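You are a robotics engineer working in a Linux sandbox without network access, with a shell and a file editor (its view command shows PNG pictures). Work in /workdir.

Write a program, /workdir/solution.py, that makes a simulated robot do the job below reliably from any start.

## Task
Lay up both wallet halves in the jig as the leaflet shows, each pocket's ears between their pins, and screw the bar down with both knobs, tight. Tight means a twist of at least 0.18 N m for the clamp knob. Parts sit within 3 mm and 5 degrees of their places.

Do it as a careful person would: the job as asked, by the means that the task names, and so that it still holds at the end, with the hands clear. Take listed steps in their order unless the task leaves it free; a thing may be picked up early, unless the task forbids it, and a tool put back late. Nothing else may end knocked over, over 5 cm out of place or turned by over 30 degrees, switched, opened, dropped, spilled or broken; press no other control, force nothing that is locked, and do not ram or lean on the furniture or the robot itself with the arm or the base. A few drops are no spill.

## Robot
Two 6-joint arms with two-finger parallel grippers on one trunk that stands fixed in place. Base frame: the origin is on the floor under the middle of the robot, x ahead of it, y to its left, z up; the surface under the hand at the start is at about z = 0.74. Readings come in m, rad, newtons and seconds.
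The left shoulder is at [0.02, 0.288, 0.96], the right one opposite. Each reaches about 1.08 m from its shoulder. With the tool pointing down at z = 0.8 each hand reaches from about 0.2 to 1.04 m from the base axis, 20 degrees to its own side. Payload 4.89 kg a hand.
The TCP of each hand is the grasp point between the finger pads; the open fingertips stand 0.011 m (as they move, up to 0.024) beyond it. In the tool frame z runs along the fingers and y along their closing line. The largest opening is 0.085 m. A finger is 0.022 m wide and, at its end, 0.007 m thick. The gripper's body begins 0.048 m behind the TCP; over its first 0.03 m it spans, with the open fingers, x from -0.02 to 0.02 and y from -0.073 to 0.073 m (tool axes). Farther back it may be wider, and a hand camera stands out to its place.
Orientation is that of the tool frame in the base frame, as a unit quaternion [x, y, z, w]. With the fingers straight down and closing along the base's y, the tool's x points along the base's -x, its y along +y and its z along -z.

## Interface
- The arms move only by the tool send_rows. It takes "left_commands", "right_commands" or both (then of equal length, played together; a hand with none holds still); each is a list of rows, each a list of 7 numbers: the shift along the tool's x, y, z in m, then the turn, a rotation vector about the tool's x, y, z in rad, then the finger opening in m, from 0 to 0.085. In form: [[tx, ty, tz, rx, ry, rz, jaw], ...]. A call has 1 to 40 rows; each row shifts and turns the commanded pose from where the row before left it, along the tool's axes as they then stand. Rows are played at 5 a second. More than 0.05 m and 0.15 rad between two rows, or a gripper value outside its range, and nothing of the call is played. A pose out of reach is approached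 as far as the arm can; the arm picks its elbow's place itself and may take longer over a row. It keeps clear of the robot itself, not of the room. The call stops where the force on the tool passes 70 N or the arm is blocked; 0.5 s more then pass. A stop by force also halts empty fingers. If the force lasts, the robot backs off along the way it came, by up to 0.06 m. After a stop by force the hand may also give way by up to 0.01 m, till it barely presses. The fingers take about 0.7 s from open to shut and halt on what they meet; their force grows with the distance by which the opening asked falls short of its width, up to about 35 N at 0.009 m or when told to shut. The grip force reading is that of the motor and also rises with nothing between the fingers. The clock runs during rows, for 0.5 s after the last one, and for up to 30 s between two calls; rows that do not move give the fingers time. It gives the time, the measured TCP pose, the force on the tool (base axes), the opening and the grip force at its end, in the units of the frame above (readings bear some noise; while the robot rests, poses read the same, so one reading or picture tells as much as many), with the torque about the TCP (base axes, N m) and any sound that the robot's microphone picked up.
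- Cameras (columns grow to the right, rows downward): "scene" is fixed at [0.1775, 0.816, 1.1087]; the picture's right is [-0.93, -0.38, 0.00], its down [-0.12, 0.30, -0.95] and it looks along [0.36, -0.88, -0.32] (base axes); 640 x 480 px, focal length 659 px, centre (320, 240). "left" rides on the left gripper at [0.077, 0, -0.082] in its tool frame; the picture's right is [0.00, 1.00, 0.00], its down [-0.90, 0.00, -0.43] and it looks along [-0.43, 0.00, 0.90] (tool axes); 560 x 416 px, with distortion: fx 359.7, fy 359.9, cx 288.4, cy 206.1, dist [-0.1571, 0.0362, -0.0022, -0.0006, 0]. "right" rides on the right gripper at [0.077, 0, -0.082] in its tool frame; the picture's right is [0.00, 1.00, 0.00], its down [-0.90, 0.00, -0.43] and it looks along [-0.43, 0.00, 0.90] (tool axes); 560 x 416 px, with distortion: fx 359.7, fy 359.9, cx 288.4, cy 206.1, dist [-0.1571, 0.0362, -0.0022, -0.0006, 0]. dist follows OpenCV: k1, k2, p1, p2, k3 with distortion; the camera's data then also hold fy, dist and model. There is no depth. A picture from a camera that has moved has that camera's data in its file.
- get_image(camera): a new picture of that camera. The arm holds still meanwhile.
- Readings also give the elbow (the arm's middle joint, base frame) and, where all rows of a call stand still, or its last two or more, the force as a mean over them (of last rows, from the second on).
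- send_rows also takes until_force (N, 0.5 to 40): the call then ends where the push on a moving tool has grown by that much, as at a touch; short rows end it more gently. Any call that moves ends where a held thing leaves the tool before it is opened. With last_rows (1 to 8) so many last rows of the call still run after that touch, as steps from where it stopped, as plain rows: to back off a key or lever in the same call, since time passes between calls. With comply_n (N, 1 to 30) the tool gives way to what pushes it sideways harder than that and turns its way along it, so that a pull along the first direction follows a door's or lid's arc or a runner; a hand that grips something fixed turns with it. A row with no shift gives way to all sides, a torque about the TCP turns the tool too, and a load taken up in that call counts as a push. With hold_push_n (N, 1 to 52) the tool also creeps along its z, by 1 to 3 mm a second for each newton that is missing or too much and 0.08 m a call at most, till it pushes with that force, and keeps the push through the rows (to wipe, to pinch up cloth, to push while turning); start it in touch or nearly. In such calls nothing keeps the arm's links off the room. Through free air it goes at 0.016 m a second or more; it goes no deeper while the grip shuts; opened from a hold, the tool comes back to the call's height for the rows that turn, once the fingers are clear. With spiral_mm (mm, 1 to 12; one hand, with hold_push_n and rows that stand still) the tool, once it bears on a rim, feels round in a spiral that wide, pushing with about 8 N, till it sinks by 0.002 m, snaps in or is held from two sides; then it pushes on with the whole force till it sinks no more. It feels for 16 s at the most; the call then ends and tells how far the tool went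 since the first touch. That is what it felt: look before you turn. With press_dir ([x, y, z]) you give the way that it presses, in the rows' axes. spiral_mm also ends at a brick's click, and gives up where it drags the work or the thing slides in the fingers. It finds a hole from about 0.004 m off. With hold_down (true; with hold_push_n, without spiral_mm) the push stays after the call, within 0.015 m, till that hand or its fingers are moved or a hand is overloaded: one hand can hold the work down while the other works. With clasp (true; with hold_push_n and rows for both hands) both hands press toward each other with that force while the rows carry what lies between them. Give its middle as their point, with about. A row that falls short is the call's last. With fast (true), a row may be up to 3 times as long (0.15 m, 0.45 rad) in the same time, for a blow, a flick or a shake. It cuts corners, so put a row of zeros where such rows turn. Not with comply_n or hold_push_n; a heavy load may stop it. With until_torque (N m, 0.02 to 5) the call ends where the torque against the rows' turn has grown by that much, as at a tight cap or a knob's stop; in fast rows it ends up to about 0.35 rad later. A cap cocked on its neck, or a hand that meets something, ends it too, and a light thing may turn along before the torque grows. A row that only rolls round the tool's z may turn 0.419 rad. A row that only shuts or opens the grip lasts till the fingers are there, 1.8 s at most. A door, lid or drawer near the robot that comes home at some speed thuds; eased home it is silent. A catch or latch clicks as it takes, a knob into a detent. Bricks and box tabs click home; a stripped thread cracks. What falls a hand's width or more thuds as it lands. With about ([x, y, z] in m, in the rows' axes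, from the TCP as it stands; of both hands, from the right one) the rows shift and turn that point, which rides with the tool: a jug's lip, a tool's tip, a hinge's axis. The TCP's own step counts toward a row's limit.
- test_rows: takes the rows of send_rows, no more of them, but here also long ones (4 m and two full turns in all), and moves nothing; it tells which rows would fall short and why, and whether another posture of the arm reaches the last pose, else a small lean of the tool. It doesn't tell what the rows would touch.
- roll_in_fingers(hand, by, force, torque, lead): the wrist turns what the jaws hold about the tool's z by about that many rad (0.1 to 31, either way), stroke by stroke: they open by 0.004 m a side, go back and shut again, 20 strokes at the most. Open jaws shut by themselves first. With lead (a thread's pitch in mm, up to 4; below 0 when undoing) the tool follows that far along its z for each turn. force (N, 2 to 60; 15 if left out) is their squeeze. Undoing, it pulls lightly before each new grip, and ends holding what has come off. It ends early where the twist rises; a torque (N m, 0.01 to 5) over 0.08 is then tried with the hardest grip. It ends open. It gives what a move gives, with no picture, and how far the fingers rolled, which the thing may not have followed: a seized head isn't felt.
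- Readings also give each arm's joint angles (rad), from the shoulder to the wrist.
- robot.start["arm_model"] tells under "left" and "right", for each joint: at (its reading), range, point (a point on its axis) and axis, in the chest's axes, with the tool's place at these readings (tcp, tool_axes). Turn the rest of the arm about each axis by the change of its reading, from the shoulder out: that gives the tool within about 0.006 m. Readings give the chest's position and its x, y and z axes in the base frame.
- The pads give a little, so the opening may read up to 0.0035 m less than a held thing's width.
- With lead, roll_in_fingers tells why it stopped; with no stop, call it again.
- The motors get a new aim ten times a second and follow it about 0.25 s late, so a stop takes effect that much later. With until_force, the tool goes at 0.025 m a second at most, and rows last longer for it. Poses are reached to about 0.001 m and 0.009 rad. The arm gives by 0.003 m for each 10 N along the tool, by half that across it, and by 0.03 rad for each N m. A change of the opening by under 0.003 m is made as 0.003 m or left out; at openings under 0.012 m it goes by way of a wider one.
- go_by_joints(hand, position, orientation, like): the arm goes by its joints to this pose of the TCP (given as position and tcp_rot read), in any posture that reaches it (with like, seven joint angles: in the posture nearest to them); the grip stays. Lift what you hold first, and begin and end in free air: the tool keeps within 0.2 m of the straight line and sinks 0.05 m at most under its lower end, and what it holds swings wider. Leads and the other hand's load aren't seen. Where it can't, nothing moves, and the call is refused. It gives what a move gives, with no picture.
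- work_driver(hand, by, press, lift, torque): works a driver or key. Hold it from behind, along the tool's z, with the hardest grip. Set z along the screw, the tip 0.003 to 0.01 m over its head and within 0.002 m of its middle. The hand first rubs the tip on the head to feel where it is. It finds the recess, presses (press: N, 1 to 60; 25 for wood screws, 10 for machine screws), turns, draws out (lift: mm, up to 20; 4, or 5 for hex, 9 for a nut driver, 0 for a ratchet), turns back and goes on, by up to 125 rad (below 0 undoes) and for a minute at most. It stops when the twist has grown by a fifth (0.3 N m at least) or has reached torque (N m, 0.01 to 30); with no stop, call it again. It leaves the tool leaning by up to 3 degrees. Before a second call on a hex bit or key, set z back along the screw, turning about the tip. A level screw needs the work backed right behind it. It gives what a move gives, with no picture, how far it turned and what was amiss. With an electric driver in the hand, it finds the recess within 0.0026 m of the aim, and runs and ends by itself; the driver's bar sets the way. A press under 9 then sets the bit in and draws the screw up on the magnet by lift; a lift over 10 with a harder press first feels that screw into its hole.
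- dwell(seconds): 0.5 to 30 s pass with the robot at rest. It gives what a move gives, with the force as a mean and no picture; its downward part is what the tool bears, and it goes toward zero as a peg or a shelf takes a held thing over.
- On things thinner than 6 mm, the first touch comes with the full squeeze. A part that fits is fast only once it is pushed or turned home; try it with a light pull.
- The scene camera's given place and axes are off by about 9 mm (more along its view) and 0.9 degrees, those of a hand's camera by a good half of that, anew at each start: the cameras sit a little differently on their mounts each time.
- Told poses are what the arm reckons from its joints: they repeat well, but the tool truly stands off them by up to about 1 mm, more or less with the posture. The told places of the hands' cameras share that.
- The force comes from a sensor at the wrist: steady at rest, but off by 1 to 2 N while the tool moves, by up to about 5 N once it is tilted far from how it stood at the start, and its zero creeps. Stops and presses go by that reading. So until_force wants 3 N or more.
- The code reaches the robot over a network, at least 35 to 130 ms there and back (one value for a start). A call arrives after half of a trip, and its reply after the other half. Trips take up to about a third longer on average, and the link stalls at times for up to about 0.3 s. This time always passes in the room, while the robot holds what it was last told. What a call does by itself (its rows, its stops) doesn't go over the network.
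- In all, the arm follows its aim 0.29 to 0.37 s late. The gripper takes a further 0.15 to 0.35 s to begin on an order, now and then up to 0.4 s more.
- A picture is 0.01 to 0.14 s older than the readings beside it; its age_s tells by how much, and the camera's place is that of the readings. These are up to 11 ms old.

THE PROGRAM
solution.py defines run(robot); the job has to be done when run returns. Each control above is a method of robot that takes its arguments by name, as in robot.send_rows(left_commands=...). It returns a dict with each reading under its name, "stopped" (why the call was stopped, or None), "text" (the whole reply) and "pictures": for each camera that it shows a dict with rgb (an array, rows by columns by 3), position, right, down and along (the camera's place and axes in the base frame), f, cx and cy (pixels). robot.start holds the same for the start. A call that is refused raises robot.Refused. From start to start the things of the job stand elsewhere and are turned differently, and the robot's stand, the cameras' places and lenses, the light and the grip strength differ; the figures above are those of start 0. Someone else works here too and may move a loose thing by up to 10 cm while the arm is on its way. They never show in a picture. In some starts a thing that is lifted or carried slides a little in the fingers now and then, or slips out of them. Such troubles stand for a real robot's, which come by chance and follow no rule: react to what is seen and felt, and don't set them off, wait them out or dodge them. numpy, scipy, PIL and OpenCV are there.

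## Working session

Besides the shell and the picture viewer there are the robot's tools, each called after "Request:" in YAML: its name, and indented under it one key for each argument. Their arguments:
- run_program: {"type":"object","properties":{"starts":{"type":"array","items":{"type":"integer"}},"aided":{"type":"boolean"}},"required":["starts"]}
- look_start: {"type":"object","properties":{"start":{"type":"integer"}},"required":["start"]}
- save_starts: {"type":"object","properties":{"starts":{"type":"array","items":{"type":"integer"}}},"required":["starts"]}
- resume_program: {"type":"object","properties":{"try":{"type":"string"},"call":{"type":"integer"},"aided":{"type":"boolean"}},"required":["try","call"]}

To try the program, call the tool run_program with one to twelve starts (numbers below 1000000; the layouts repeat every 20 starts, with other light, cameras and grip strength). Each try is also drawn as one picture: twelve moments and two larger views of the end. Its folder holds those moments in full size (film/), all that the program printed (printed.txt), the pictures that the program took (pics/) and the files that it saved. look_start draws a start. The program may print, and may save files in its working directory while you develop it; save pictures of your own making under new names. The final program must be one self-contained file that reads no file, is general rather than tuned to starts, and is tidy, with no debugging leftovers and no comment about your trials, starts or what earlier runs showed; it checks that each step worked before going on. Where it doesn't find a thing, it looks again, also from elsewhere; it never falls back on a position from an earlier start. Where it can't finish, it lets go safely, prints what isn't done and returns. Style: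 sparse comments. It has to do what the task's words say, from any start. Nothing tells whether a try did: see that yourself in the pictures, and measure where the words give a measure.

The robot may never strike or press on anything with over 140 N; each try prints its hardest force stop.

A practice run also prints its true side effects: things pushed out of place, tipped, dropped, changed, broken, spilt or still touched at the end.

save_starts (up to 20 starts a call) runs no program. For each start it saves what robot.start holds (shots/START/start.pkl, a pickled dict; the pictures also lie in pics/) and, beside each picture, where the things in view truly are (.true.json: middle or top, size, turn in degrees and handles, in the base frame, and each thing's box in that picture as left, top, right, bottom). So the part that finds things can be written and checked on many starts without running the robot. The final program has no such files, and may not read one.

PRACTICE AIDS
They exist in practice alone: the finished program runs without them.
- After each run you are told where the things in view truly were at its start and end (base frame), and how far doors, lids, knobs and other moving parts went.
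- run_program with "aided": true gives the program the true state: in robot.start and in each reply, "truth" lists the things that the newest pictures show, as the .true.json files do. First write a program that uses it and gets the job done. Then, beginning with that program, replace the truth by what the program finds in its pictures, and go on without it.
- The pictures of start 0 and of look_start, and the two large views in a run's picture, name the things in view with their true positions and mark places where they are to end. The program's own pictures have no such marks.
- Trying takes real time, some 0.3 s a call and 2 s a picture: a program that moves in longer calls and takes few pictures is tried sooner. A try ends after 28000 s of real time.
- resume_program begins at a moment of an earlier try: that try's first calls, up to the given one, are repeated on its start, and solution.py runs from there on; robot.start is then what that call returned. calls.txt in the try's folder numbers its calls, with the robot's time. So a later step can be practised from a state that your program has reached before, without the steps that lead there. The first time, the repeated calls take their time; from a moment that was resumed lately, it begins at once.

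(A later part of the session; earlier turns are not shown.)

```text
[328 773s]   fit inspect (603.0 -88.3 797.2|y0.07 p0.13 r0.39) q0.88/57 inhand (0.0 0.3 -78.4|y0.03 p0.04 r0.51)   TRUE err [-0.   1.6  0.2] yaw -90.0 tilt 0
[328 773s]   jig (625.1 21.4 740.0|y-0.18 p-0.02 r0.01) q0.78/142
[328 773s] INSPECT right knob (array([0.3, 0.2, 3.2, 6.6, 2.6, 4.4]), np.True_)
[331 843s]   ROBOT roll_in_fingers ['fingers rolled: 14.992', 'strokes: 7'] [0.6033, -0.0897, 0.8223] [0.5, 0.2, 0.1] 0.0441
[332 898s]   ROBOT roll_in_fingers ['fingers rolled: 14.992', 'strokes: 6'] [0.6032, -0.0894, 0.8198] [0.4, 0.6, 0.5] 0.0441
[333 946s]   ROBOT roll_in_fingers ['fingers rolled: 8.081', 'strokes: 5', 'stopped: the twist at the wrist rose to the torque asked for'] [0.6031, -0.0898, 0.8189] [0.6, 0.8, 0.3] 0.0433
[334 958s]   ROBOT roll_in_fingers ['fingers rolled: 0.0', 'strokes: 2', 'stopped: the twist at the wrist rose to the torque asked for'] [0.6031, -0.0898, 0.8189] [-0.2, 0.5, 1.1] 0.042
[335 971s]   ROBOT roll_in_fingers ['fingers rolled: 0.0', 'strokes: 2', 'stopped: the twist at the wrist rose to the torque asked for'] [0.6031, -0.0898, 0.8187] [0.0, 0.4, -0.4] 0.0424
[338 975s]   fit inspect (602.9 -88.7 791.0|y8.92 p0.22 r-0.29) q0.90/58 inhand (0.2 0.0 -84.9|y9.22 p0.17 r-0.39)   TRUE err [ 0.9  1.4 -0. ] yaw -126.0 tilt 0
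[338 975s]   jig (625.0 21.3 740.0|y-0.23 p-0.02 r0.02) q0.81/146
[338 975s] INSPECT right knob (array([  0.3,  -0. ,  -3. ,  -5.7,   3.8, 159.6]), np.True_)
[340 980s] END

start 56: the program ran to its end; ended at 989 s after 346 calls; force stops 0; side effects: none; picture: runs/022_start56/film.png
truly, at the start (base frame, m): wallet jig middle [0.575, 0.02, 0.77], turned -90.0 degrees; black lining middle [0.579, 0.444, 0.759], turned -92.0 degrees; tan skived pocket middle [0.442, 0.347, 0.759], turned -92.0 degrees; natural skived pocket middle [0.438, 0.245, 0.759], turned -92.0 degrees; tan skived pocket middle [0.445, 0.449, 0.759], turned -92.0 degrees; red tooled pocket middle [0.555, 0.343, 0.759], turned -92.0 degrees; black lining middle [0.562, -0.411, 0.759], turned -88.0 degrees; tan skived pocket middle [0.428, -0.415, 0.759], turned -88.0 degrees; natural skived pocket middle [0.421, -0.212, 0.759], turned -88.0 degrees; tan skived pocket middle [0.425, -0.314, 0.759], turned -88.0 degrees; red tooled pocket middle [0.539, -0.31, 0.759], turned -88.0 degrees; clamp bar middle [0.664, -0.305, 0.757], turned -88.0 degrees; clamp knob middle [0.552, 0.241, 0.757], turned -92.0 degrees; clamp knob middle [0.535, -0.208, 0.757], turned -88.0 degrees; parts board middle [0.527, -0.31, 0.749], turned -88.0 degrees; parts board middle [0.543, 0.343, 0.749], turned -92.0 degrees
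truly, at the end (base frame, m): wallet jig middle [0.574, 0.019, 0.77], turned -90.0 degrees; black lining middle [0.577, 0.075, 0.768], turned -90.0 degrees; tan skived pocket middle [0.558, 0.075, 0.773], turned -90.0 degrees; natural skived pocket middle [0.572, 0.075, 0.771], turned -90.0 degrees; tan skived pocket middle [0.586, 0.075, 0.769], turned -90.0 degrees; red tooled pocket middle [0.548, 0.075, 0.774], turned -90.0 degrees; black lining middle [0.576, -0.036, 0.768], turned -90.0 degrees; tan skived pocket middle [0.585, -0.038, 0.769], turned -90.0 degrees; natural skived pocket middle [0.571, -0.038, 0.771], turned -90.0 degrees; tan skived pocket middle [0.557, -0.038, 0.772], turned -90.0 degrees; red tooled pocket middle [0.547, -0.037, 0.774], turned -90.0 degrees; clamp bar middle [0.551, 0.019, 0.783], turned -90.0 degrees; clamp knob middle [0.552, 0.129, 0.799], turned -126.0 degrees; clamp knob middle [0.552, -0.091, 0.799], turned -123.0 degrees; parts board middle [0.527, -0.31, 0.749], turned -88.0 degrees; parts board middle [0.543, 0.343, 0.749], turned -92.0 degrees
4 19.2 739.9|y0.12 p0.04 r0.05) q0.82/133
[325 768s]   fit align (552.8 -90.7 804.3|y0.47 p-0.23 r0.40) q0.83/49 inhand (0.3 0.2 -27.2|y0.24 p0.17 r0.75)   TRUE err [ 0.8 -0.8 -0.7] yaw -89.0 tilt 1
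[325 768s]   jig (574.5 19.0 740.0|y0.10 p-0.03 r-0.01) q0.87/86
[327 772s]   ROBOT send_rows ["stopped in row 6 (right hand): the force on the tool changed by as much as was asked; the commanded pose now lies on the row's line, as far along as the tool got"] [0.552, -0.0902, 0.824] [-0.6, 0.8, 1.3] 0.0288
[328 772s]   fit insert (552.6 -91.3 796.9|y0.79 p0.25 r-0.04) q0.82/49 inhand (0.2 0.2 -27.2|y0.57 p0.50 r0.77)   TRUE err [ 0.6 -0.3 -0.1] yaw -89.0 tilt 0
[328 772s]   inserted [ 0.552  -0.0902  0.824 ] [-0.6  0.8  1.3] 0.0288
[332 778s]   fit inspect (552.6 -91.5 796.5|y0.63 p0.91 r0.19) q0.92/59 inhand (0.4 0.1 -82.3|y0.40 p0.90 r0.29)   TRUE err [ 0.7 -0.5 -0.5] yaw -89.0 tilt 0
[332 778s]   jig (574.1 18.4 740.3|y-0.00 p-0.03 r0.01) q0.74/140
[332 778s] INSPECT right knob (array([ 0.6,  0.1, -0.3,  3. , 16.4, 11. ]), np.True_)
[334 779s]   fit inspect (552.7 -91.4 796.5|y0.70 p0.72 r0.22) q0.92/59 inhand (0.4 0.1 -80.2|y0.48 p0.70 r0.31)   TRUE err [ 0.8 -0.4 -0.5] yaw -89.0 tilt 0
[334 779s]   jig (574.2 18.6 740.3|y-0.04 p-0.02 r0.04) q0.75/143
[334 779s] INSPECT right knob (array([ 0.7,  0. ,  2.4,  3.1, 13. , 12.9]), np.True_)
[337 849s]   ROBOT roll_in_fingers ['fingers rolled: 14.992', 'strokes: 7'] [0.5524, -0.0906, 0.8207] [0.3, 1.2, 1.1] 0.044
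[338 905s]   ROBOT roll_in_fingers ['fingers rolled: 14.992', 'strokes: 6'] [0.5521, -0.0911, 0.8187] [0.8, 0.5, 1.2] 0.044
[339 954s]   ROBOT roll_in_fingers ['fingers rolled: 8.029', 'strokes: 5', 'stopped: the twist at the wrist rose to the torque asked for'] [0.5518, -0.0907, 0.8176] [0.6, -0.1, 0.9] 0.0432
[340 967s]   ROBOT roll_in_fingers ['fingers rolled: 0.0', 'strokes: 2', 'stopped: the twist at the wrist rose to the torque asked for'] [0.5519, -0.0908, 0.8175] [0.7, 0.0, 0.6] 0.0424
[341 980s]   ROBOT roll_in_fingers ['fingers rolled: 0.0', 'strokes: 2', 'stopped: the twist at the wrist rose to the torque asked for'] [0.552, -0.0908, 0.8173] [0.3, 0.2, 0.6] 0.0424
[344 984s]   fit inspect (552.6 -91.6 790.6|y11.63 p0.19 r0.00) q0.85/55 inhand (1.2 -1.0 -85.3|y11.81 p0.03 r-0.19)   TRUE err [ 0.6 -0.5 -0.4] yaw -123.0 tilt 0
[344 984s]   jig (574.1 18.5 740.1|y-0.08 p0.00 r0.04) q0.77/143
[344 984s] INSPECT right knob (array([  0.7,  -0.1,  -3.4,  -1.1,   3.3, 204.5]), np.True_)
[346 989s] END

start 57: the program ran to its end; ended at 548 s after 294 calls; force stops 0; side effects: none; picture: runs/022_start57/film.png
truly, at the start (base frame, m): wallet jig middle [0.575, -0.03, 0.77], turned -90.0 degrees; black lining middle [0.563, 0.394, 0.759], turned -92.0 degrees; tan skived pocket middle [0.426, 0.295, 0.759], turned -92.0 degrees; natural skived pocket middle [0.424, 0.193, 0.759], turned -92.0 degrees; tan skived pocket middle [0.429, 0.397, 0.759], turned -92.0 degrees; red tooled pocket middle [0.54, 0.292, 0.759], turned -92.0 degrees; black lining middle [0.558, -0.454, 0.759], turned -93.0 degrees; tan skived pocket middle [0.425, -0.446, 0.759], turned -93.0 degrees; natural skived pocket middle [0.437, -0.242, 0.759], turned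 -93.0 degrees; tan skived pocket middle [0.431, -0.344, 0.759], turned -93.0 degrees; red tooled pocket middle [0.545, -0.351, 0.759], turned -93.0 degrees; clamp bar middle [0.67, -0.358, 0.757], turned -93.0 degrees; clamp knob middle [0.538, 0.19, 0.757], turned -92.0 degrees; clamp knob middle [0.538, -0.241, 0.757], turned -63.0 degrees; parts board middle [0.533, -0.35, 0.749], turned -93.0 degrees; parts board middle [0.528, 0.293, 0.749], turned -92.0 degrees
truly, at the end (base frame, m): wallet jig middle [0.575, -0.03, 0.77], turned -90.0 degrees; black lining middle [0.577, 0.026, 0.768], turned -90.0 degrees; tan skived pocket middle [0.586, 0.026, 0.769], turned -90.0 degrees; natural skived pocket middle [0.572, 0.026, 0.771], turned -90.0 degrees; tan skived pocket middle [0.558, 0.026, 0.773], turned -90.0 degrees; red tooled pocket middle [0.548, 0.026, 0.774], turned -90.0 degrees; black lining middle [0.577, -0.086, 0.768], turned -90.0 degrees; tan skived pocket middle [0.587, -0.086, 0.769], turned -90.0 degrees; natural skived pocket middle [0.573, -0.086, 0.771], turned -90.0 degrees; tan skived pocket middle [0.558, -0.085, 0.773], turned -90.0 degrees; red tooled pocket middle [0.548, -0.086, 0.774], turned -90.0 degrees; clamp bar middle [0.629, -0.332, 0.757], turned -95.0 degrees; clamp knob middle [0.538, 0.19, 0.757], turned -92.0 degrees; clamp knob middle [0.538, -0.241, 0.757], turned -63.0 degrees; parts board middle [0.528, 0.293, 0.749], turned -92.0 degrees; parts board middle [0.533, -0.35, 0.749], turned -93.0 degrees
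 -0.086   0.7832] [ 1.2 -1.3  1. ] 0.0747
[251 435s]   fit inspect (548.5 -86.7 773.9|y0.12 p-0.61 r0.16) q0.93/112 inhand (-30.7 -0.7 -64.4|y-0.01 p-0.43 r0.40)   TRUE err [ 0.5 -0.7  0.7] yaw -90.0 tilt 0
[251 435s]   jig (575.5 -30.2 740.0|y-0.06 p-0.06 r-0.01) q0.89/230
[251 435s] INSPECT right red pocket (array([-0.4, -0.5,  0.5,  3. , -9.5,  3. ]), np.True_)
[255 442s] FIND right clamp bar (671.2 -359.3 749.0|y86.45 p-0.00 r0.00) q0.97/158   TRUE err [ 1.2 -1.3  0. ] yaw -93.0 tilt 0
[257 448s]   fit look_closely None best q0.44 inhand None 
[257 448s] TROUBLE the clamp bar is not where it was
[260 454s] JIG True (575.3 -30.7 740.0|y-0.18 p0.00 r0.00) best q0.94   TRUE err [ 0.3 -0.7  0. ] yaw -90.0 tilt 0
[262 461s] FIND right clamp bar (615.9 -319.9 775.0|y85.22 p0.00 r-0.00) q0.95/109   TRUE err [-13.1  12.1  26. ] yaw -95.0 tilt 0
[264 467s]   fit look_closely None best q0.47 inhand None 
[264 467s] TROUBLE the clamp bar is not where it was
[267 473s] JIG True (575.4 -30.7 740.0|y-0.07 p0.00 r0.00) best q0.93   TRUE err [ 0.4 -0.7  0. ] yaw -90.0 tilt 0
[269 480s] FIND right clamp bar (616.0 -319.9 775.0|y85.30 p0.00 r-0.00) q0.96/110   TRUE err [-13.   12.1  26. ] yaw -95.0 tilt 0
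[271 486s]   fit look_closely None best q0.53 inhand None 
[271 486s] TROUBLE the clamp bar is not where it was
[274 492s] JIG True (575.7 -30.5 740.0|y-0.01 p0.00 r0.00) best q0.93   TRUE err [ 0.7 -0.5  0. ] yaw -90.0 tilt 0
[276 498s] FIND right clamp bar (616.1 -319.8 775.0|y85.30 p0.00 r-0.00) q0.95/109   TRUE err [-12.9  12.2  26. ] yaw -95.0 tilt 0
[278 504s]   fit look_closely None best q0.54 inhand None 
[278 504s] TROUBLE the clamp bar is not where it was
[281 510s] JIG True (575.6 -30.6 740.0|y-0.12 p0.00 r0.00) best q0.93   TRUE err [ 0.6 -0.6  0. ] yaw -90.0 tilt 0
[283 517s] FIND right clamp bar (616.4 -319.8 775.0|y85.31 p0.00 r-0.00) q0.95/109   TRUE err [-12.6  12.2  26. ] yaw -95.0 tilt 0
[285 522s]   fit look_closely None best q0.48 inhand None 
[285 522s] TROUBLE the clamp bar is not where it was
[288 529s] JIG True (575.5 -30.4 740.0|y-0.01 p0.00 r0.00) best q0.93   TRUE err [ 0.5 -0.4  0. ] yaw -90.0 tilt 0
[290 535s] FIND right clamp bar (616.3 -319.8 775.0|y85.35 p0.00 r-0.00) q0.96/110   TRUE err [-12.7  12.2  26. ] yaw -95.0 tilt 0
[292 541s]   fit look_closely None best q0.43 inhand None 
[292 541s] TROUBLE the clamp bar is not where it was
Stopped: the clamp bar is not where it was. Not done: clamp bar, left knob, right knob.
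[294 548s] END

start 58: the program ran to its end; ended at 975 s after 354 calls; force stops 0; side effects: none; picture: runs/022_start58/film.png
truly, at the start (base frame, m): wallet jig middle [0.725, 0.02, 0.77], turned -90.0 degrees; black lining middle [0.729, 0.441, 0.759], turned -93.0 degrees; tan skived pocket middle [0.589, 0.347, 0.759], turned -93.0 degrees; natural skived pocket middle [0.584, 0.245, 0.759], turned -93.0 degrees; tan skived pocket middle [0.595, 0.449, 0.759], turned -93.0 degrees; red tooled pocket middle [0.703, 0.34, 0.759], turned -93.0 degrees; black lining middle [0.71, -0.396, 0.759], turned -92.0 degrees; tan skived pocket middle [0.576, -0.39, 0.759], turned -92.0 degrees; natural skived pocket middle [0.585, -0.187, 0.759], turned -92.0 degrees; tan skived pocket middle [0.581, -0.289, 0.759], turned -92.0 degrees; red tooled pocket middle [0.695, -0.293, 0.759], turned -92.0 degrees; clamp bar middle [0.821, -0.299, 0.757], turned -92.0 degrees; clamp knob middle [0.697, 0.239, 0.757], turned -93.0 degrees; clamp knob middle [0.695, -0.179, 0.757], turned -103.0 degrees; parts board middle [0.691, 0.341, 0.749], turned -93.0 degrees; parts board middle [0.683, -0.293, 0.749], turned -92.0 degrees
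truly, at the end (base frame, m): wallet jig middle [0.724, 0.02, 0.77], turned -90.0 degrees; black lining middle [0.726, 0.077, 0.768], turned -90.0 degrees; tan skived pocket middle [0.707, 0.075, 0.773], turned -89.0 degrees; natural skived pocket middle [0.721, 0.075, 0.771], turned -89.0 degrees; tan skived pocket middle [0.735, 0.075, 0.769], turned -89.0 degrees; red tooled pocket middle [0.696, 0.076, 0.774], turned -90.0 degrees; black lining middle [0.726, -0.036, 0.768], turned -90.0 degrees; tan skived pocket middle [0.707, -0.037, 0.772], turned -89.0 degrees; natural skived pocket middle [0.721, -0.037, 0.771], turned -89.0 degrees; tan skived pocket middle [0.735, -0.037, 0.769], turned -89.0 degrees; red tooled pocket middle [0.697, -0.036, 0.774], turned -90.0 degrees; clamp bar middle [0.702, 0.02, 0.783], turned -90.0 degrees; clamp knob middle [0.702, 0.13, 0.799], turned -123.0 degrees; clamp knob middle [0.702, -0.09, 0.799], turned -123.0 degrees; parts board middle [0.683, -0.293, 0.749], turned -92.0 degrees; parts board middle [0.691, 0.341, 0.749], turned -93.0 degrees
p-0.01 r-0.01) q0.74/114
[333 763s]   fit align (703.2 -89.7 804.3|y0.27 p-0.12 r0.35) q0.77/45 inhand (-0.5 0.4 -27.0|y-0.09 p-0.50 r0.72)   TRUE err [ 0.2 -0.7  0.3] yaw -90.0 tilt 1
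[333 763s]   jig (724.4 20.0 740.3|y0.43 p0.01 r-0.03) q0.84/101
[335 767s]   ROBOT send_rows ["stopped in row 6 (right hand): the force on the tool changed by as much as was asked; the commanded pose now lies on the row's line, as far along as the tool got"] [0.703, -0.0893, 0.8246] [0.0, -0.2, 0.1] 0.0288
[336 767s]   fit insert (702.9 -90.3 797.6|y0.69 p-0.34 r-0.17) q0.83/47 inhand (-0.2 0.3 -27.2|y0.30 p-1.14 r0.50)   TRUE err [ 0.8 -0.3  0.6] yaw -90.0 tilt 0
[336 767s]   inserted [ 0.703  -0.0893  0.8246] [ 0.  -0.2  0.1] 0.0288
[340 772s]   fit inspect (702.9 -90.3 797.5|y0.80 p-0.26 r0.08) q0.87/56 inhand (0.3 0.1 -81.8|y0.41 p-0.24 r0.13)   TRUE err [ 0.9 -0.3  0.5] yaw -90.0 tilt 0
[340 772s]   jig (724.4 19.7 740.2|y0.31 p-0.05 r-0.06) q0.81/191
[340 772s] INSPECT right knob (array([ 0. ,  0.1,  0.8,  2.6, -3.7,  8.6]), np.True_)
[342 773s]   fit inspect (702.8 -90.2 797.5|y0.77 p-0.32 r0.29) q0.93/60 inhand (0.1 0.2 -78.5|y0.39 p-0.30 r0.31)   TRUE err [ 0.7 -0.2  0.5] yaw -90.0 tilt 0
[342 773s]   jig (724.1 19.8 740.2|y0.33 p-0.04 r0.00) q0.80/186
[342 773s] INSPECT right knob (array([ 0.1,  0.1,  3.3,  5. , -4.8,  7.6]), np.True_)
[345 841s]   ROBOT roll_in_fingers ['fingers rolled: 14.992', 'strokes: 7'] [0.7026, -0.0902, 0.8221] [0.3, -0.1, 0.5] 0.044
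[346 894s]   ROBOT roll_in_fingers ['fingers rolled: 14.992', 'strokes: 6'] [0.7038, -0.0895, 0.8202] [-0.9, 0.2, 0.5] 0.044
[347 942s]   ROBOT roll_in_fingers ['fingers rolled: 7.837', 'strokes: 5', 'stopped: the twist at the wrist rose to the torque asked for'] [0.7035, -0.0896, 0.8198] [-0.5, -0.3, 0.3] 0.0432
[348 954s]   ROBOT roll_in_fingers ['fingers rolled: 0.0', 'strokes: 2', 'stopped: the twist at the wrist rose to the torque asked for'] [0.7036, -0.0896, 0.8198] [0.3, -0.7, 0.2] 0.0424
[349 967s]   ROBOT roll_in_fingers ['fingers rolled: 0.0', 'strokes: 2', 'stopped: the twist at the wrist rose to the torque asked for'] [0.7037, -0.0896, 0.8197] [0.1, -0.5, 0.6] 0.0424
[352 970s]   fit inspect (702.8 -90.2 792.0|y12.75 p-0.17 r0.17) q0.80/52 inhand (0.2 0.5 -84.0|y12.33 p-0.52 r0.06)   TRUE err [ 0.7 -0.3  1. ] yaw -123.0 tilt 0
[352 970s]   jig (724.4 19.7 740.3|y0.26 p-0.04 r-0.01) q0.81/161
[352 970s] INSPECT right knob (array([ -0.1,   0.2,  -2.3,   3.6,  -2. , 217.9]), np.True_)
[354 975s] END

start 59: the program ran to its end; ended at 603 s after 339 calls; force stops 0; side effects: none; picture: runs/022_start59/film.png
truly, at the start (base frame, m): wallet jig middle [0.675, -0.08, 0.77], turned -90.0 degrees; black lining middle [0.675, 0.327, 0.759], turned -89.0 degrees; tan skived pocket middle [0.543, 0.222, 0.759], turned -89.0 degrees; natural skived pocket middle [0.545, 0.12, 0.759], turned -89.0 degrees; tan skived pocket middle [0.541, 0.324, 0.759], turned -89.0 degrees; red tooled pocket middle [0.657, 0.224, 0.759], turned -89.0 degrees; black lining middle [0.665, -0.488, 0.759], turned -89.0 degrees; tan skived pocket middle [0.531, -0.491, 0.759], turned -89.0 degrees; natural skived pocket middle [0.526, -0.287, 0.759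], turned -89.0 degrees; tan skived pocket middle [0.528, -0.389, 0.759], turned -89.0 degrees; red tooled pocket middle [0.642, -0.386, 0.759], turned -89.0 degrees; clamp bar middle [0.768, -0.384, 0.757], turned -89.0 degrees; clamp knob middle [0.659, 0.122, 0.757], turned -89.0 degrees; clamp knob middle [0.622, -0.294, 0.757], turned -145.0 degrees; parts board middle [0.63, -0.387, 0.749], turned -89.0 degrees; parts board middle [0.645, 0.224, 0.749], turned -89.0 degrees
truly, at the end (base frame, m): wallet jig middle [0.675, -0.08, 0.77], turned -90.0 degrees; black lining middle [0.677, -0.024, 0.768], turned -90.0 degrees; tan skived pocket middle [0.686, -0.025, 0.769], turned -90.0 degrees; natural skived pocket middle [0.672, -0.024, 0.771], turned -90.0 degrees; tan skived pocket middle [0.658, -0.025, 0.772], turned -90.0 degrees; red tooled pocket middle [0.648, -0.024, 0.774], turned -90.0 degrees; black lining middle [0.677, -0.135, 0.768], turned -90.0 degrees; tan skived pocket middle [0.686, -0.136, 0.769], turned -90.0 degrees; natural skived pocket middle [0.672, -0.136, 0.771], turned -90.0 degrees; tan skived pocket middle [0.658, -0.136, 0.772], turned -90.0 degrees; red tooled pocket middle [0.648, -0.136, 0.774], turned -90.0 degrees; clamp bar middle [0.769, -0.383, 0.757], turned -89.0 degrees; clamp knob middle [0.659, 0.122, 0.757], turned -89.0 degrees; clamp knob middle [0.622, -0.294, 0.757], turned -145.0 degrees; parts board middle [0.63, -0.387, 0.749], turned -89.0 degrees; parts board middle [0.645, 0.224, 0.749], turned -89.0 degrees
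 -26.3|y0.04 p-0.18 r-0.15)   TRUE err [ 0.7 -6.   0.7] yaw -90.0 tilt 1
[293 482s]   jig (675.8 -80.8 740.0|y0.16 p-0.08 r0.09) q0.77/124
[295 485s]   ROBOT send_rows ["stopped in row 6 (right hand): the force on the tool changed by as much as was asked; the commanded pose now lies on the row's line, as far along as the tool got"] [0.6525, -0.119, 0.8268] [-0.6, 0.7, -0.7] 0.0239
[296 485s]   fit insert (653.5 -81.3 800.6|y89.92 p-0.13 r-0.10) q0.96/45 inhand (37.3 -0.2 -26.2|y0.04 p-0.24 r-0.15)   TRUE err [ 0.5 -5.3  0.6] yaw -90.0 tilt 0
[297 486s] TROUBLE the clamp bar does not go down into its place
[305 507s] JIG True (676.4 -80.1 740.0|y0.08 p-0.00 r0.00) best q0.86   TRUE err [ 1.4 -0.1  0. ] yaw -90.0 tilt 0
[307 514s] FIND right clamp bar (754.8 -371.3 775.0|y91.39 p0.00 r-0.00) q1.00/115   TRUE err [-14.2  11.7  26. ] yaw -89.0 tilt 0
[309 520s]   fit look_closely None best q0.32 inhand None 
[309 520s] TROUBLE the clamp bar is not where it was
[312 526s] JIG True (676.1 -80.3 740.0|y0.13 p-0.00 r0.00) best q0.93   TRUE err [ 1.1 -0.3  0. ] yaw -90.0 tilt 0
[314 533s] FIND right clamp bar (755.1 -371.4 775.0|y91.40 p0.00 r-0.00) q1.00/114   TRUE err [-13.9  11.6  26. ] yaw -89.0 tilt 0
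[316 539s]   fit look_closely None best q0.41 inhand None 
[316 539s] TROUBLE the clamp bar is not where it was
[319 545s] JIG True (676.1 -79.9 740.0|y0.13 p-0.00 r0.00) best q0.93   TRUE err [1.1 0.1 0. ] yaw -90.0 tilt 0
[321 552s] FIND right clamp bar (755.1 -371.1 775.0|y91.44 p0.00 r-0.00) q1.00/115   TRUE err [-13.9  11.9  26. ] yaw -89.0 tilt 0
[323 558s]   fit look_closely None best q0.45 inhand None 
[323 558s] TROUBLE the clamp bar is not where it was
[326 564s] JIG True (676.1 -79.9 740.0|y0.13 p-0.00 r0.00) best q0.89   TRUE err [1.1 0.1 0. ] yaw -90.0 tilt 0
[328 571s] FIND right clamp bar (754.9 -371.1 775.0|y91.39 p0.00 r-0.00) q1.00/114   TRUE err [-14.1  11.9  26. ] yaw -89.0 tilt 0
[330 577s]   fit look_closely None best q0.45 inhand None 
[330 577s] TROUBLE the clamp bar is not where it was
[333 583s] JIG True (676.5 -80.0 740.0|y0.17 p-0.00 r0.00) best q0.94   TRUE err [ 1.5 -0.   0. ] yaw -90.0 tilt 0
[335 590s] FIND right clamp bar (755.5 -371.4 775.0|y91.43 p0.00 r-0.00) q1.00/114   TRUE err [-13.5  11.6  26. ] yaw -89.0 tilt 0
[337 596s]   fit look_closely None best q0.39 inhand None 
[337 596s] TROUBLE the clamp bar is not where it was
Stopped: the clamp bar is not where it was. Not done: clamp bar, left knob, right knob.
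[339 603s] END

start 60: the program ran to its end; ended at 571 s after 293 calls; force stops 0; side effects: none; picture: runs/022_start60/film.png
truly, at the start (base frame, m): wallet jig middle [0.625, -0.08, 0.77], turned -90.0 degrees; black lining middle [0.612, 0.331, 0.759], turned -93.0 degrees; tan skived pocket middle [0.473, 0.236, 0.759], turned -93.0 degrees; natural skived pocket middle [0.468, 0.134, 0.759], turned -93.0 degrees; tan skived pocket middle [0.478, 0.338, 0.759], turned -93.0 degrees; red tooled pocket middle [0.587, 0.23, 0.759], turned -93.0 degrees; black lining middle [0.606, -0.492, 0.759], turned -93.0 degrees; tan skived pocket middle [0.472, -0.486, 0.759], turned -93.0 degrees; natural skived pocket middle [0.482, -0.282, 0.759], turned -93.0 degrees; tan skived pocket middle [0.477, -0.384, 0.759], turned -93.0 degrees; red tooled pocket middle [0.591, -0.39, 0.759], turned -93.0 degrees; clamp bar middle [0.716, -0.396, 0.757], turned -93.0 degrees; clamp knob middle [0.582, 0.128, 0.757], turned -93.0 degrees; clamp knob middle [0.596, -0.288, 0.757], turned -93.0 degrees; parts board middle [0.575, 0.231, 0.749], turned -93.0 degrees; parts board middle [0.579, -0.389, 0.749], turned -93.0 degrees
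truly, at the end (base frame, m): wallet jig middle [0.625, -0.08, 0.77], turned -90.0 degrees; black lining middle [0.627, -0.024, 0.768], turned -90.0 degrees; tan skived pocket middle [0.609, -0.024, 0.773], turned -90.0 degrees; natural skived pocket middle [0.623, -0.024, 0.771], turned -90.0 degrees; tan skived pocket middle [0.636, -0.023, 0.769], turned -90.0 degrees; red tooled pocket middle [0.598, -0.024, 0.774], turned -90.0 degrees; black lining middle [0.628, -0.136, 0.768], turned -90.0 degrees; tan skived pocket middle [0.609, -0.136, 0.773], turned -90.0 degrees; natural skived pocket middle [0.622, -0.136, 0.771], turned -90.0 degrees; tan skived pocket middle [0.637, -0.136, 0.769], turned -90.0 degrees; red tooled pocket middle [0.598, -0.136, 0.774], turned -90.0 degrees; clamp bar middle [0.716, -0.396, 0.757], turned -93.0 degrees; clamp knob middle [0.582, 0.128, 0.757], turned -93.0 degrees; clamp knob middle [0.596, -0.288, 0.757], turned -93.0 degrees; parts board middle [0.579, -0.389, 0.749], turned -93.0 degrees; parts board middle [0.575, 0.231, 0.749], turned -93.0 degrees
q0.87/145
[247 449s] INSPECT right red pocket (array([-0.4,  0.2, -0. ,  0.2, -5. , -1.8]), np.True_)
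[251 456s] FIND right clamp bar (717.7 -397.0 749.0|y87.40 p-0.00 r0.00) q0.99/156   TRUE err [ 1.7 -1.   0. ] yaw -93.0 tilt 0
[253 462s]   fit look_closely (716.9 -396.9 749.4|y87.37 p-0.03 r-0.01) q1.00/103 inhand (41.8 0.7 -71.0|y-0.21 p-0.08 r-0.17)   TRUE err [ 0.9 -0.9  0.4] yaw -93.0 tilt 0
[256 466s]   fit look_closely (716.8 -396.9 749.9|y87.36 p-0.43 r-0.01) q0.98/75 inhand (53.4 -0.1 -25.5|y-0.19 p-0.49 r-0.17)   TRUE err [ 0.8 -1.   0.9] yaw -93.0 tilt 0
[256 466s] TROUBLE the clamp bar has moved
[259 474s] JIG True (626.3 -81.4 740.0|y0.17 p-0.00 r0.00) best q0.95   TRUE err [ 1.3 -1.4  0. ] yaw -90.0 tilt 0
[261 481s] FIND right clamp bar (701.9 -383.2 775.0|y87.35 p0.00 r0.00) q0.90/86   TRUE err [-14.1  12.8  26. ] yaw -93.0 tilt 0
[263 487s]   fit look_closely None best q0.41 inhand None 
[263 487s] TROUBLE the clamp bar is not where it was
[266 494s] JIG True (626.1 -81.1 740.0|y0.16 p-0.00 r0.00) best q0.95   TRUE err [ 1.1 -1.1  0. ] yaw -90.0 tilt 0
[268 501s] FIND right clamp bar (702.1 -383.0 775.0|y87.26 p0.00 r0.00) q0.96/96   TRUE err [-13.9  13.   26. ] yaw -93.0 tilt 0
[270 507s]   fit look_closely None best q0.31 inhand None 
[270 507s] TROUBLE the clamp bar is not where it was
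[273 513s] JIG True (625.9 -81.2 740.0|y0.22 p-0.00 r0.00) best q0.94   TRUE err [ 0.9 -1.2  0. ] yaw -90.0 tilt 0
[275 520s] FIND right clamp bar (702.0 -383.4 775.0|y87.30 p0.00 r0.00) q0.91/87   TRUE err [-14.   12.6  26. ] yaw -93.0 tilt 0
[277 526s]   fit look_closely None best q0.37 inhand None 
[277 526s] TROUBLE the clamp bar is not where it was
[280 533s] JIG True (626.0 -81.1 740.0|y0.22 p-0.00 r0.00) best q0.94   TRUE err [ 1.  -1.1  0. ] yaw -90.0 tilt 0
[282 540s] FIND right clamp bar (702.3 -383.5 775.0|y87.41 p0.00 r0.00) q0.94/95   TRUE err [-13.7  12.5  26. ] yaw -93.0 tilt 0
[284 545s]   fit look_closely None best q0.30 inhand None 
[284 545s] TROUBLE the clamp bar is not where it was
[287 552s] JIG True (626.0 -81.1 740.0|y0.21 p-0.00 r0.00) best q0.94   TRUE err [ 1.  -1.1  0. ] yaw -90.0 tilt 0
[289 559s] FIND right clamp bar (702.1 -383.1 775.0|y87.50 p0.00 r0.00) q0.92/91   TRUE err [-13.9  12.9  26. ] yaw -93.0 tilt 0
[291 565s]   fit look_closely None best q0.43 inhand None 
[291 565s] TROUBLE the clamp bar is not where it was
Stopped: the clamp bar is not where it was. Not done: clamp bar, left knob, right knob.
[293 571s] END

start 61: the program ran to its end; ended at 952 s after 344 calls; force stops 0; side effects: none; picture: runs/022_start61/film.png
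truly, at the start (base frame, m): wallet jig middle [0.525, 0.02, 0.77], turned -90.0 degrees; black lining middle [0.511, 0.459, 0.759], turned -85.0 degrees; tan skived pocket middle [0.386, 0.346, 0.759], turned -85.0 degrees; natural skived pocket middle [0.394, 0.245, 0.759], turned -85.0 degrees; tan skived pocket middle [0.377, 0.448, 0.759], turned -85.0 degrees; red tooled pocket middle [0.499, 0.356, 0.759], turned -85.0 degrees; black lining middle [0.51, -0.383, 0.759], turned -89.0 degrees; tan skived pocket middle [0.376, -0.386, 0.759], turned -89.0 degrees; natural skived pocket middle [0.371, -0.182, 0.759], turned -89.0 degrees; tan skived pocket middle [0.373, -0.284, 0.759], turned -89.0 degrees; red tooled pocket middle [0.487, -0.281, 0.759], turned -89.0 degrees; clamp bar middle [0.613, -0.279, 0.757], turned -89.0 degrees; clamp knob middle [0.508, 0.254, 0.757], turned -85.0 degrees; clamp knob middle [0.485, -0.179, 0.757], turned -89.0 degrees; parts board middle [0.475, -0.282, 0.749], turned -89.0 degrees; parts board middle [0.487, 0.355, 0.749], turned -85.0 degrees
truly, at the end (base frame, m): wallet jig middle [0.524, 0.02, 0.77], turned -90.0 degrees; black lining middle [0.525, 0.076, 0.768], turned -90.0 degrees; tan skived pocket middle [0.507, 0.076, 0.773], turned -90.0 degrees; natural skived pocket middle [0.521, 0.076, 0.771], turned -90.0 degrees; tan skived pocket middle [0.535, 0.076, 0.769], turned -90.0 degrees; red tooled pocket middle [0.497, 0.076, 0.774], turned -90.0 degrees; black lining middle [0.526, -0.036, 0.768], turned -90.0 degrees; tan skived pocket middle [0.535, -0.037, 0.769], turned -89.0 degrees; natural skived pocket middle [0.521, -0.037, 0.771], turned -89.0 degrees; tan skived pocket middle [0.507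, -0.037, 0.773], turned -89.0 degrees; red tooled pocket middle [0.497, -0.036, 0.774], turned -90.0 degrees; clamp bar middle [0.502, 0.02, 0.783], turned -90.0 degrees; clamp knob middle [0.502, 0.13, 0.799], turned -117.0 degrees; clamp knob middle [0.502, -0.09, 0.799], turned -122.0 degrees; parts board middle [0.475, -0.282, 0.749], turned -89.0 degrees; parts board middle [0.487, 0.355, 0.749], turned -85.0 degrees
 [-1.4 -0.3  0.3] yaw -89.0 tilt 0
[321 734s]   fit align (502.1 -91.0 840.2|y0.95 p-0.08 r-0.35) q0.75/45 inhand (0.0 -0.2 -26.8|y0.08 p-0.14 r-0.44)   TRUE err [-0.9  0.1  0.2] yaw -90.0 tilt 1
[321 734s]   jig (523.0 20.0 740.2|y0.35 p-0.01 r-0.01) q0.78/115
[323 735s]   fit align (502.0 -89.6 804.5|y0.19 p-0.09 r-0.05) q0.83/49 inhand (0.1 -0.2 -26.9|y-0.17 p-0.30 r-0.61)   TRUE err [-1.   0.4 -0.5] yaw -90.0 tilt 1
[323 735s]   jig (523.0 20.3 740.2|y0.32 p-0.01 r0.01) q0.84/112
[326 739s]   fit insert (502.0 -89.7 797.3|y0.10 p-0.46 r0.01) q0.88/50 inhand (0.2 -0.3 -27.0|y-0.25 p-0.75 r-0.60)   TRUE err [-1.1  0.3  0.3] yaw -90.0 tilt 0
[326 739s]   inserted [ 0.503  -0.0902  0.8238] [-0.3  0.4 -0.6] 0.0288
[330 744s]   fit inspect (502.2 -89.7 797.4|y0.20 p-0.45 r0.74) q0.90/58 inhand (0.3 0.0 -81.1|y-0.16 p-0.49 r0.67)   TRUE err [-0.8  0.2  0.4] yaw -90.0 tilt 0
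[330 744s]   jig (523.3 20.1 740.3|y0.34 p0.00 r-0.00) q0.79/165
[330 744s] INSPECT right knob (array([ 0.3,  0.4,  0.6, 12.9, -7.9, -2.4]), np.True_)
[332 746s]   fit inspect (502.1 -89.8 797.4|y-0.01 p-0.30 r0.32) q0.92/59 inhand (0.3 -0.1 -79.0|y-0.36 p-0.34 r0.27)   TRUE err [-0.9  0.1  0.4] yaw -90.0 tilt 0
[332 746s]   jig (523.3 20.0 740.3|y0.30 p-0.03 r-0.00) q0.77/167
[332 746s] INSPECT right knob (array([ 0.2,  0.3,  3.1,  5.6, -4.6, -5.4]), np.True_)
[335 814s]   ROBOT roll_in_fingers ['fingers rolled: 14.992', 'strokes: 7'] [0.5022, -0.0894, 0.8213] [-0.2, 0.4, -0.7] 0.0428
[336 869s]   ROBOT roll_in_fingers ['fingers rolled: 14.992', 'strokes: 6'] [0.5032, -0.0896, 0.8196] [0.0, 0.6, 0.0] 0.0436
[337 918s]   ROBOT roll_in_fingers ['fingers rolled: 7.749', 'strokes: 5', 'stopped: the twist at the wrist rose to the torque asked for'] [0.5023, -0.0893, 0.8187] [-0.1, 0.9, 0.0] 0.0436
[338 931s]   ROBOT roll_in_fingers ['fingers rolled: 0.0', 'strokes: 2', 'stopped: the twist at the wrist rose to the torque asked for'] [0.5024, -0.0894, 0.8187] [-0.6, 1.1, -0.1] 0.0432
[339 944s]   ROBOT roll_in_fingers ['fingers rolled: 0.0', 'strokes: 2', 'stopped: the twist at the wrist rose to the torque asked for'] [0.5026, -0.0894, 0.8186] [0.8, 0.7, -0.1] 0.042
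[342 947s]   fit inspect (500.5 -89.7 791.7|y13.57 p-0.49 r0.21) q0.90/58 inhand (-0.9 0.9 -83.6|y13.14 p-0.67 r0.21)   TRUE err [-1.5  0.3  0.7] yaw -122.0 tilt 0
[342 947s]   jig (522.5 20.1 740.1|y0.04 p0.01 r0.01) q0.79/168
[342 947s] INSPECT right knob (array([ -0. ,   0.2,  -2.3,   4.4,  -8.2, 236.3]), np.True_)
[344 952s] END

start 64: the program ran to its end; ended at 953 s after 340 calls; force stops 0; side effects: none; picture: runs/022_start64/film.png
truly, at the start (base frame, m): wallet jig middle [0.675, 0.02, 0.77], turned -90.0 degrees; black lining middle [0.677, 0.438, 0.759], turned -94.0 degrees; tan skived pocket middle [0.536, 0.346, 0.759], turned -94.0 degrees; natural skived pocket middle [0.529, 0.244, 0.759], turned -94.0 degrees; tan skived pocket middle [0.544, 0.447, 0.759], turned -94.0 degrees; red tooled pocket middle [0.65, 0.338, 0.759], turned -94.0 degrees; black lining middle [0.657, -0.389, 0.759], turned -93.0 degrees; tan skived pocket middle [0.523, -0.382, 0.759], turned -93.0 degrees; natural skived pocket middle [0.533, -0.178, 0.759], turned -93.0 degrees; tan skived pocket middle [0.528, -0.28, 0.759], turned -93.0 degrees; red tooled pocket middle [0.642, -0.286, 0.759], turned -93.0 degrees; clamp bar middle [0.768, -0.292, 0.757], turned -93.0 degrees; clamp knob middle [0.643, 0.236, 0.757], turned -94.0 degrees; clamp knob middle [0.647, -0.184, 0.757], turned -93.0 degrees; parts board middle [0.638, 0.338, 0.749], turned -94.0 degrees; parts board middle [0.63, -0.285, 0.749], turned -93.0 degrees
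truly, at the end (base frame, m): wallet jig middle [0.674, 0.021, 0.77], turned -90.0 degrees; black lining middle [0.676, 0.077, 0.768], turned -90.0 degrees; tan skived pocket middle [0.658, 0.076, 0.773], turned -90.0 degrees; natural skived pocket middle [0.671, 0.077, 0.771], turned -90.0 degrees; tan skived pocket middle [0.685, 0.077, 0.769], turned -90.0 degrees; red tooled pocket middle [0.648, 0.076, 0.774], turned -90.0 degrees; black lining middle [0.676, -0.035, 0.768], turned -90.0 degrees; tan skived pocket middle [0.685, -0.035, 0.769], turned -90.0 degrees; natural skived pocket middle [0.672, -0.035, 0.771], turned -90.0 degrees; tan skived pocket middle [0.658, -0.035, 0.773], turned -90.0 degrees; red tooled pocket middle [0.648, -0.036, 0.774], turned -90.0 degrees; clamp bar middle [0.652, 0.02, 0.783], turned -90.0 degrees; clamp knob middle [0.652, 0.131, 0.799], turned -125.0 degrees; clamp knob middle [0.652, -0.089, 0.799], turned -126.0 degrees; parts board middle [0.63, -0.285, 0.749], turned -93.0 degrees; parts board middle [0.638, 0.338, 0.749], turned -94.0 degrees
RUE err [0.4 0.3 0.2] yaw -93.0 tilt 0
[317 738s]   fit align (650.8 -88.5 840.6|y0.93 p-0.09 r-0.29) q0.85/48 inhand (0.2 0.2 -26.7|y0.35 p-0.25 r-0.19)   TRUE err [0.8 0.5 0.6] yaw -90.0 tilt 1
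[317 738s]   jig (675.5 21.0 740.1|y0.22 p-0.03 r-0.00) q0.72/105
[319 740s]   fit align (653.9 -89.5 804.0|y0.42 p-0.03 r-0.71) q0.80/46 inhand (0.2 0.1 -26.8|y-0.16 p-0.18 r-0.59)   TRUE err [0.9 0.6 0. ] yaw -90.0 tilt 1
[319 740s]   jig (675.7 20.6 740.5|y0.16 p-0.06 r-0.04) q0.78/93
[322 743s]   fit insert (654.0 -89.3 797.5|y-0.01 p-0.38 r-0.09) q0.88/50 inhand (0.4 0.1 -27.0|y-0.10 p-0.60 r-0.48)   TRUE err [ 1.  -0.3  0.5] yaw -90.0 tilt 0
[322 743s]   inserted [ 0.6529 -0.0897  0.8243] [-0.4 -1.   0.7] 0.0287
[326 748s]   fit inspect (654.2 -89.3 797.5|y-0.21 p-0.07 r0.07) q0.92/59 inhand (0.9 0.5 -80.8|y-0.28 p-0.27 r0.20)   TRUE err [ 1.2 -0.3  0.5] yaw -90.0 tilt 0
[326 748s]   jig (675.7 20.8 740.3|y0.22 p-0.12 r-0.05) q0.80/155
[326 748s] INSPECT right knob (array([ 0.1, -0.1,  0.7,  2. ,  0.8, -7.6]), np.True_)
[328 750s]   fit inspect (654.2 -89.4 797.3|y0.06 p-0.39 r0.35) q0.90/58 inhand (-0.1 0.4 -78.7|y-0.01 p-0.60 r0.48)   TRUE err [ 1.1 -0.4  0.3] yaw -90.0 tilt 0
[328 750s]   jig (675.6 20.6 740.2|y0.20 p-0.11 r-0.03) q0.77/157
[328 750s] INSPECT right knob (array([ 0.3,  0. ,  3.2,  6.6, -4.9, -2.5]), np.True_)
[331 817s]   ROBOT roll_in_fingers ['fingers rolled: 14.992', 'strokes: 7'] [0.6533, -0.0894, 0.8213] [0.3, -1.0, 0.8] 0.0441
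[332 872s]   ROBOT roll_in_fingers ['fingers rolled: 14.992', 'strokes: 6'] [0.6523, -0.0897, 0.8204] [-0.1, -0.8, 1.4] 0.0441
[333 920s]   ROBOT roll_in_fingers ['fingers rolled: 8.098', 'strokes: 5', 'stopped: the twist at the wrist rose to the torque asked for'] [0.6516, -0.0893, 0.8195] [0.3, -0.5, 1.0] 0.0432
[334 932s]   ROBOT roll_in_fingers ['fingers rolled: 0.0', 'strokes: 2', 'stopped: the twist at the wrist rose to the torque asked for'] [0.6518, -0.0893, 0.8194] [0.4, -0.3, 1.0] 0.0423
[335 945s]   ROBOT roll_in_fingers ['fingers rolled: 0.0', 'strokes: 2', 'stopped: the twist at the wrist rose to the torque asked for'] [0.6509, -0.0897, 0.8195] [0.7, -0.1, 0.9] 0.0423
[338 948s]   fit inspect (653.3 -89.1 791.7|y9.11 p-0.26 r-0.03) q0.92/59 inhand (-0.6 0.3 -84.1|y9.04 p-0.31 r0.22)   TRUE err [ 1.3 -0.1  0.7] yaw -126.0 tilt 0
[338 948s]   jig (675.2 21.0 740.3|y0.04 p-0.13 r-0.02) q0.81/158
[338 948s] INSPECT right knob (array([  0.2,  -0.1,  -2.6,   0.3,  -2.2, 158.3]), np.True_)
[340 953s] END
```

```bash
cd /workdir; sed -n 5,24p runs/022_start51/printed.txt | cut -c1-200; echo; grep -n "clamp bar" -A12 runs/022_start59/printed.txt | head -24 | cut -c1-200; echo; grep -h TROUBLE runs/022_start{50,53,55,56,58,61,64}/printed.txt; grep -B3 -m2 TROUBLE runs/022_start54/printed.txt | cut -c1-200
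```

```text
[31 76s] FIND left lining (728.0 419.4 758.0|y-0.17 p0.00 r-0.00) q1.00/130   TRUE err [-2.   0.4 -0.2] yaw -90.0 tilt 0
[33 81s]   fit look_closely (728.4 419.9 758.2|y-0.21 p0.15 r-0.07) q0.97/128 inhand (22.1 0.1 -60.1|y-0.21 p0.05 r-0.13)   TRUE err [-1.6  0.9 -0. ] yaw -90.0 tilt 0
[36 85s]   fit look_closely (728.7 419.7 758.0|y-0.20 p0.09 r0.86) q0.91/72 inhand (21.7 0.2 -15.0|y-0.20 p-0.02 r0.80)   TRUE err [-1.3  0.6 -0.2] yaw -90.0 tilt 0
[40 95s]   fit align (726.8 76.8 840.4|y0.14 p0.23 r0.25) q0.88/52 inhand (21.7 0.6 -15.0|y0.16 p0.16 r0.09)   TRUE err [-1.2  0.8  0.2] yaw -90.0 tilt 0
[40 95s]   jig (723.5 21.1 740.2|y-0.05 p0.07 r-0.01) q0.92/246
[41 97s]   ROBOT send_rows ['stopped in row 5 (left hand): the held thing left the tool; the commanded pose is now the measured one'] [0.7051, 0.0761, 0.7995] [0.2, -0.1, 0.2] 0.0511
[41 97s] TROUBLE the left hand did not get there (stopped in row 5 (left hand): the held thing left the tool; the commanded pose is now the measured one)
[45 103s] JIG True (723.4 20.7 740.0|y0.02 p-0.00 r0.00) best q0.82   TRUE err [-1.6  0.7  0. ] yaw -90.0 tilt 0
[47 109s] FIND left lining (725.5 76.1 770.0|y0.25 p1.83 r-0.04) q0.94/120   TRUE err [-2.5  0.1  2.8] yaw -90.0 tilt 0
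[49 113s]   fit look_closely (726.2 76.9 767.3|y0.01 p0.30 r-0.29) q0.90/114 inhand (25.0 1.7 -62.8|y-0.47 p-1.51 r-0.16)   TRUE err [-1.8  0.9  0.1] yaw -90.0 tilt 0
[52 117s]   fit look_closely (726.4 77.0 767.3|y0.04 p-0.17 r0.14) q0.88/70 inhand (23.0 1.0 -15.9|y-0.34 p-0.60 r0.42)   TRUE err [-1.6  1.   0.1] yaw -90.0 tilt 0
[53 120s]   ROBOT send_rows ['stopped in row 1 (left hand): the held thing left the tool; the commanded pose is now the measured one'] [0.7064, 0.0771, 0.7888] [0.1, 0.6, 2.2] 0.0507
[53 120s] TROUBLE the lining is not in the fingers
[57 126s] JIG True (723.2 20.5 740.0|y-0.02 p0.00 r0.00) best q0.82   TRUE err [-1.8  0.5  0. ] yaw -90.0 tilt 0
[59 132s] FIND left lining (726.3 76.3 767.5|y0.05 p0.75 r-0.23) q0.93/118   TRUE err [-1.7  1.3  0.3] yaw -90.0 tilt 0
[61 136s]   fit look_closely (726.4 76.5 767.4|y-0.09 p0.25 r-0.06) q0.96/122 inhand (22.2 -2.0 -60.5|y-0.50 p-0.36 r-0.29)   TRUE err [-1.6  1.5  0.2] yaw -90.0 tilt 0
[63 140s]   ROBOT send_rows ["stopped in row 9 (left hand): the force on the tool changed by as much as was asked; the commanded pose now lies on the row's line, as far along as the tool got"] [0.7062
[63 140s] TROUBLE the fingers met something beside the lining
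[66 145s] JIG True (723.2 20.6 740.0|y-0.03 p0.00 r0.00) best q0.79   TRUE err [-1.8  0.6  0. ] yaw -90.0 tilt 0
[68 150s] FIND left lining (725.7 75.9 768.2|y0.27 p1.22 r-0.11) q0.96/122   TRUE err [-2.2  0.9  1. ] yaw -90.0 tilt 0

125:[251 430s] FIND right clamp bar (769.4 -383.6 749.0|y91.30 p-0.00 r0.00) q1.00/160   TRUE err [1.4 0.4 0. ] yaw -89.0 tilt 0
126-[253 436s]   fit look_closely (769.3 -384.0 749.6|y91.22 p-0.13 r-0.01) q1.00/110 inhand (42.4 -0.3 -71.4|y-0.17 p-0.16 r-0.15)   TRUE err [ 1.3 -0.   0.6] yaw -89.0 tilt 0
127-[256 440s]   fit look_closely (769.2 -384.2 749.7|y91.26 p-0.14 r0.08) q0.92/76 inhand (42.9 -0.5 -26.5|y-0.12 p-0.17 r-0.03)   TRUE err [ 1.2 -0.2  0.7] yaw -89.0 tilt 0
128-[261 452s]   fit align (653.7 -84.8 841.4|y90.26 p-0.20 r-0.17) q0.96/44 inhand (37.3 -0.3 -26.2|y-0.12 p-0.17 r-0.14)   TRUE err [ 0.7 -5.9  1.4] yaw -90.0 tilt 0
129-[261 452s]   jig (676.0 -79.7 740.3|y0.19 p-0.01 r0.14) q0.77/162
130-[263 453s]   fit align (654.2 -79.3 803.6|y90.29 p-0.07 r-0.15) q0.96/47 inhand (37.3 -0.3 -26.4|y-0.12 p-0.05 r-0.14)   TRUE err [ 1.2 -5.3  0.6] yaw -90.0 tilt 0
131-[263 453s]   jig (675.9 -79.9 739.9|y0.15 p-0.02 r0.11) q0.79/126
132-[265 457s]   ROBOT send_rows ["stopped in row 6 (right hand): the force on the tool changed by as much as was asked; the commanded pose now lies on the row's line, as far along as the tool got"] [
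133-[266 457s]   fit insert (654.4 -80.4 800.6|y90.29 p-0.02 r-0.13) q0.96/47 inhand (37.3 -0.3 -26.4|y-0.08 p-0.00 r-0.14)   TRUE err [ 1.4 -5.4  0.6] yaw -90.0 tilt 0
134-[269 459s]   fit align (654.5 -80.4 803.8|y89.83 p0.04 r-0.13) q0.96/47 inhand (37.3 -0.3 -26.4|y-0.07 p-0.01 r-0.14)   TRUE err [ 0.5 -5.4  0.8] yaw -90.0 tilt 0
135-[269 459s]   jig (675.8 -79.8 740.1|y0.14 p-0.01 r0.08) q0.76/120
136-[271 462s]   ROBOT send_rows ["stopped in row 6 (right hand): the force on the tool changed by as much as was asked; the commanded pose now lies on the row's line, as far along as the tool got"] [
137-[272 462s]   fit insert (654.1 -79.7 800.5|y89.83 p-0.05 r-0.13) q0.96/47 inhand (37.3 -0.2 -26.4|y-0.04 p-0.07 r-0.14)   TRUE err [ 1.1 -5.7  0.5] yaw -90.0 tilt 0
--
154:[297 486s] TROUBLE the clamp bar does not go down into its place
155-[305 507s] JIG True (676.4 -80.1 740.0|y0.08 p-0.00 r0.00) best q0.86   TRUE err [ 1.4 -0.1  0. ] yaw -90.0 tilt 0
156:[307 514s] FIND right clamp bar (754.8 -371.3 775.0|y91.39 p0.00 r-0.00) q1.00/115   TRUE err [-14.2  11.7  26. ] yaw -89.0 tilt 0
157-[309 520s]   fit look_closely None best q0.32 inhand None 
158:[309 520s] TROUBLE the clamp bar is not where it was
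159-[312 526s] JIG True (676.1 -80.3 740.0|y0.13 p-0.00 r0.00) best q0.93   TRUE err [ 1.1 -0.3  0. ] yaw -90.0 tilt 0
160:[314 533s] FIND right clamp bar (755.1 -371.4 775.0|y91.40 p0.00 r-0.00) q1.00/114   TRUE err [-13.9  11.6  26. ] yaw -89.0 tilt 0
161-[316 539s]   fit look_closely None best q0.41 inhand None 
162:[316 539s] TROUBLE the clamp bar is not where it was
163-[319 545s] JIG True (676.1 -79.9 740.0|y0.13 p-0.00 r0.00) best q0.93   TRUE err [1.1 0.1 0. ] yaw -90.0 tilt 0

[317 734s] TROUBLE the knob is not where it was
[306 719s] INSPECT left knob (array([ -0.1,   0.2,  -2.3,   6.8,  -3. , 193.8]), np.True_)
[310 725s] FIND right knob (513.1 -182.7 749.0|y0.62 p0.00 r-0.00) q0.95/61   TRUE err [ 1.1  0.3 -0. ] yaw -90.0 tilt 0
[312 730s]   fit look_closely None best q0.01 inhand None 
[312 730s] TROUBLE the knob is not where it was
--
[317 741s] FIND right knob (538.0 -239.6 754.4|y1.94 p0.82 r4.11) q0.92/59   TRUE err [-0.8  4.8  5.4] yaw -88.0 tilt 0
[319 746s]   fit look_closely (539.7 -244.2 748.8|y2.84 p0.80 r0.46) q0.80/52 inhand (2.5 -6.9 -77.0|y1.06 p-0.02 r-3.37)   TRUE err [ 0.8  0.7 -0.2] yaw -88.0 tilt 0
[321 751s]   ROBOT send_rows ["stopped in row 9 (right hand): the force on the tool changed by as much as was asked; the commanded pose now lies on the row's line, as far along as the tool got"] [0.53
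[321 751s] TROUBLE the fingers met something beside the knob
```

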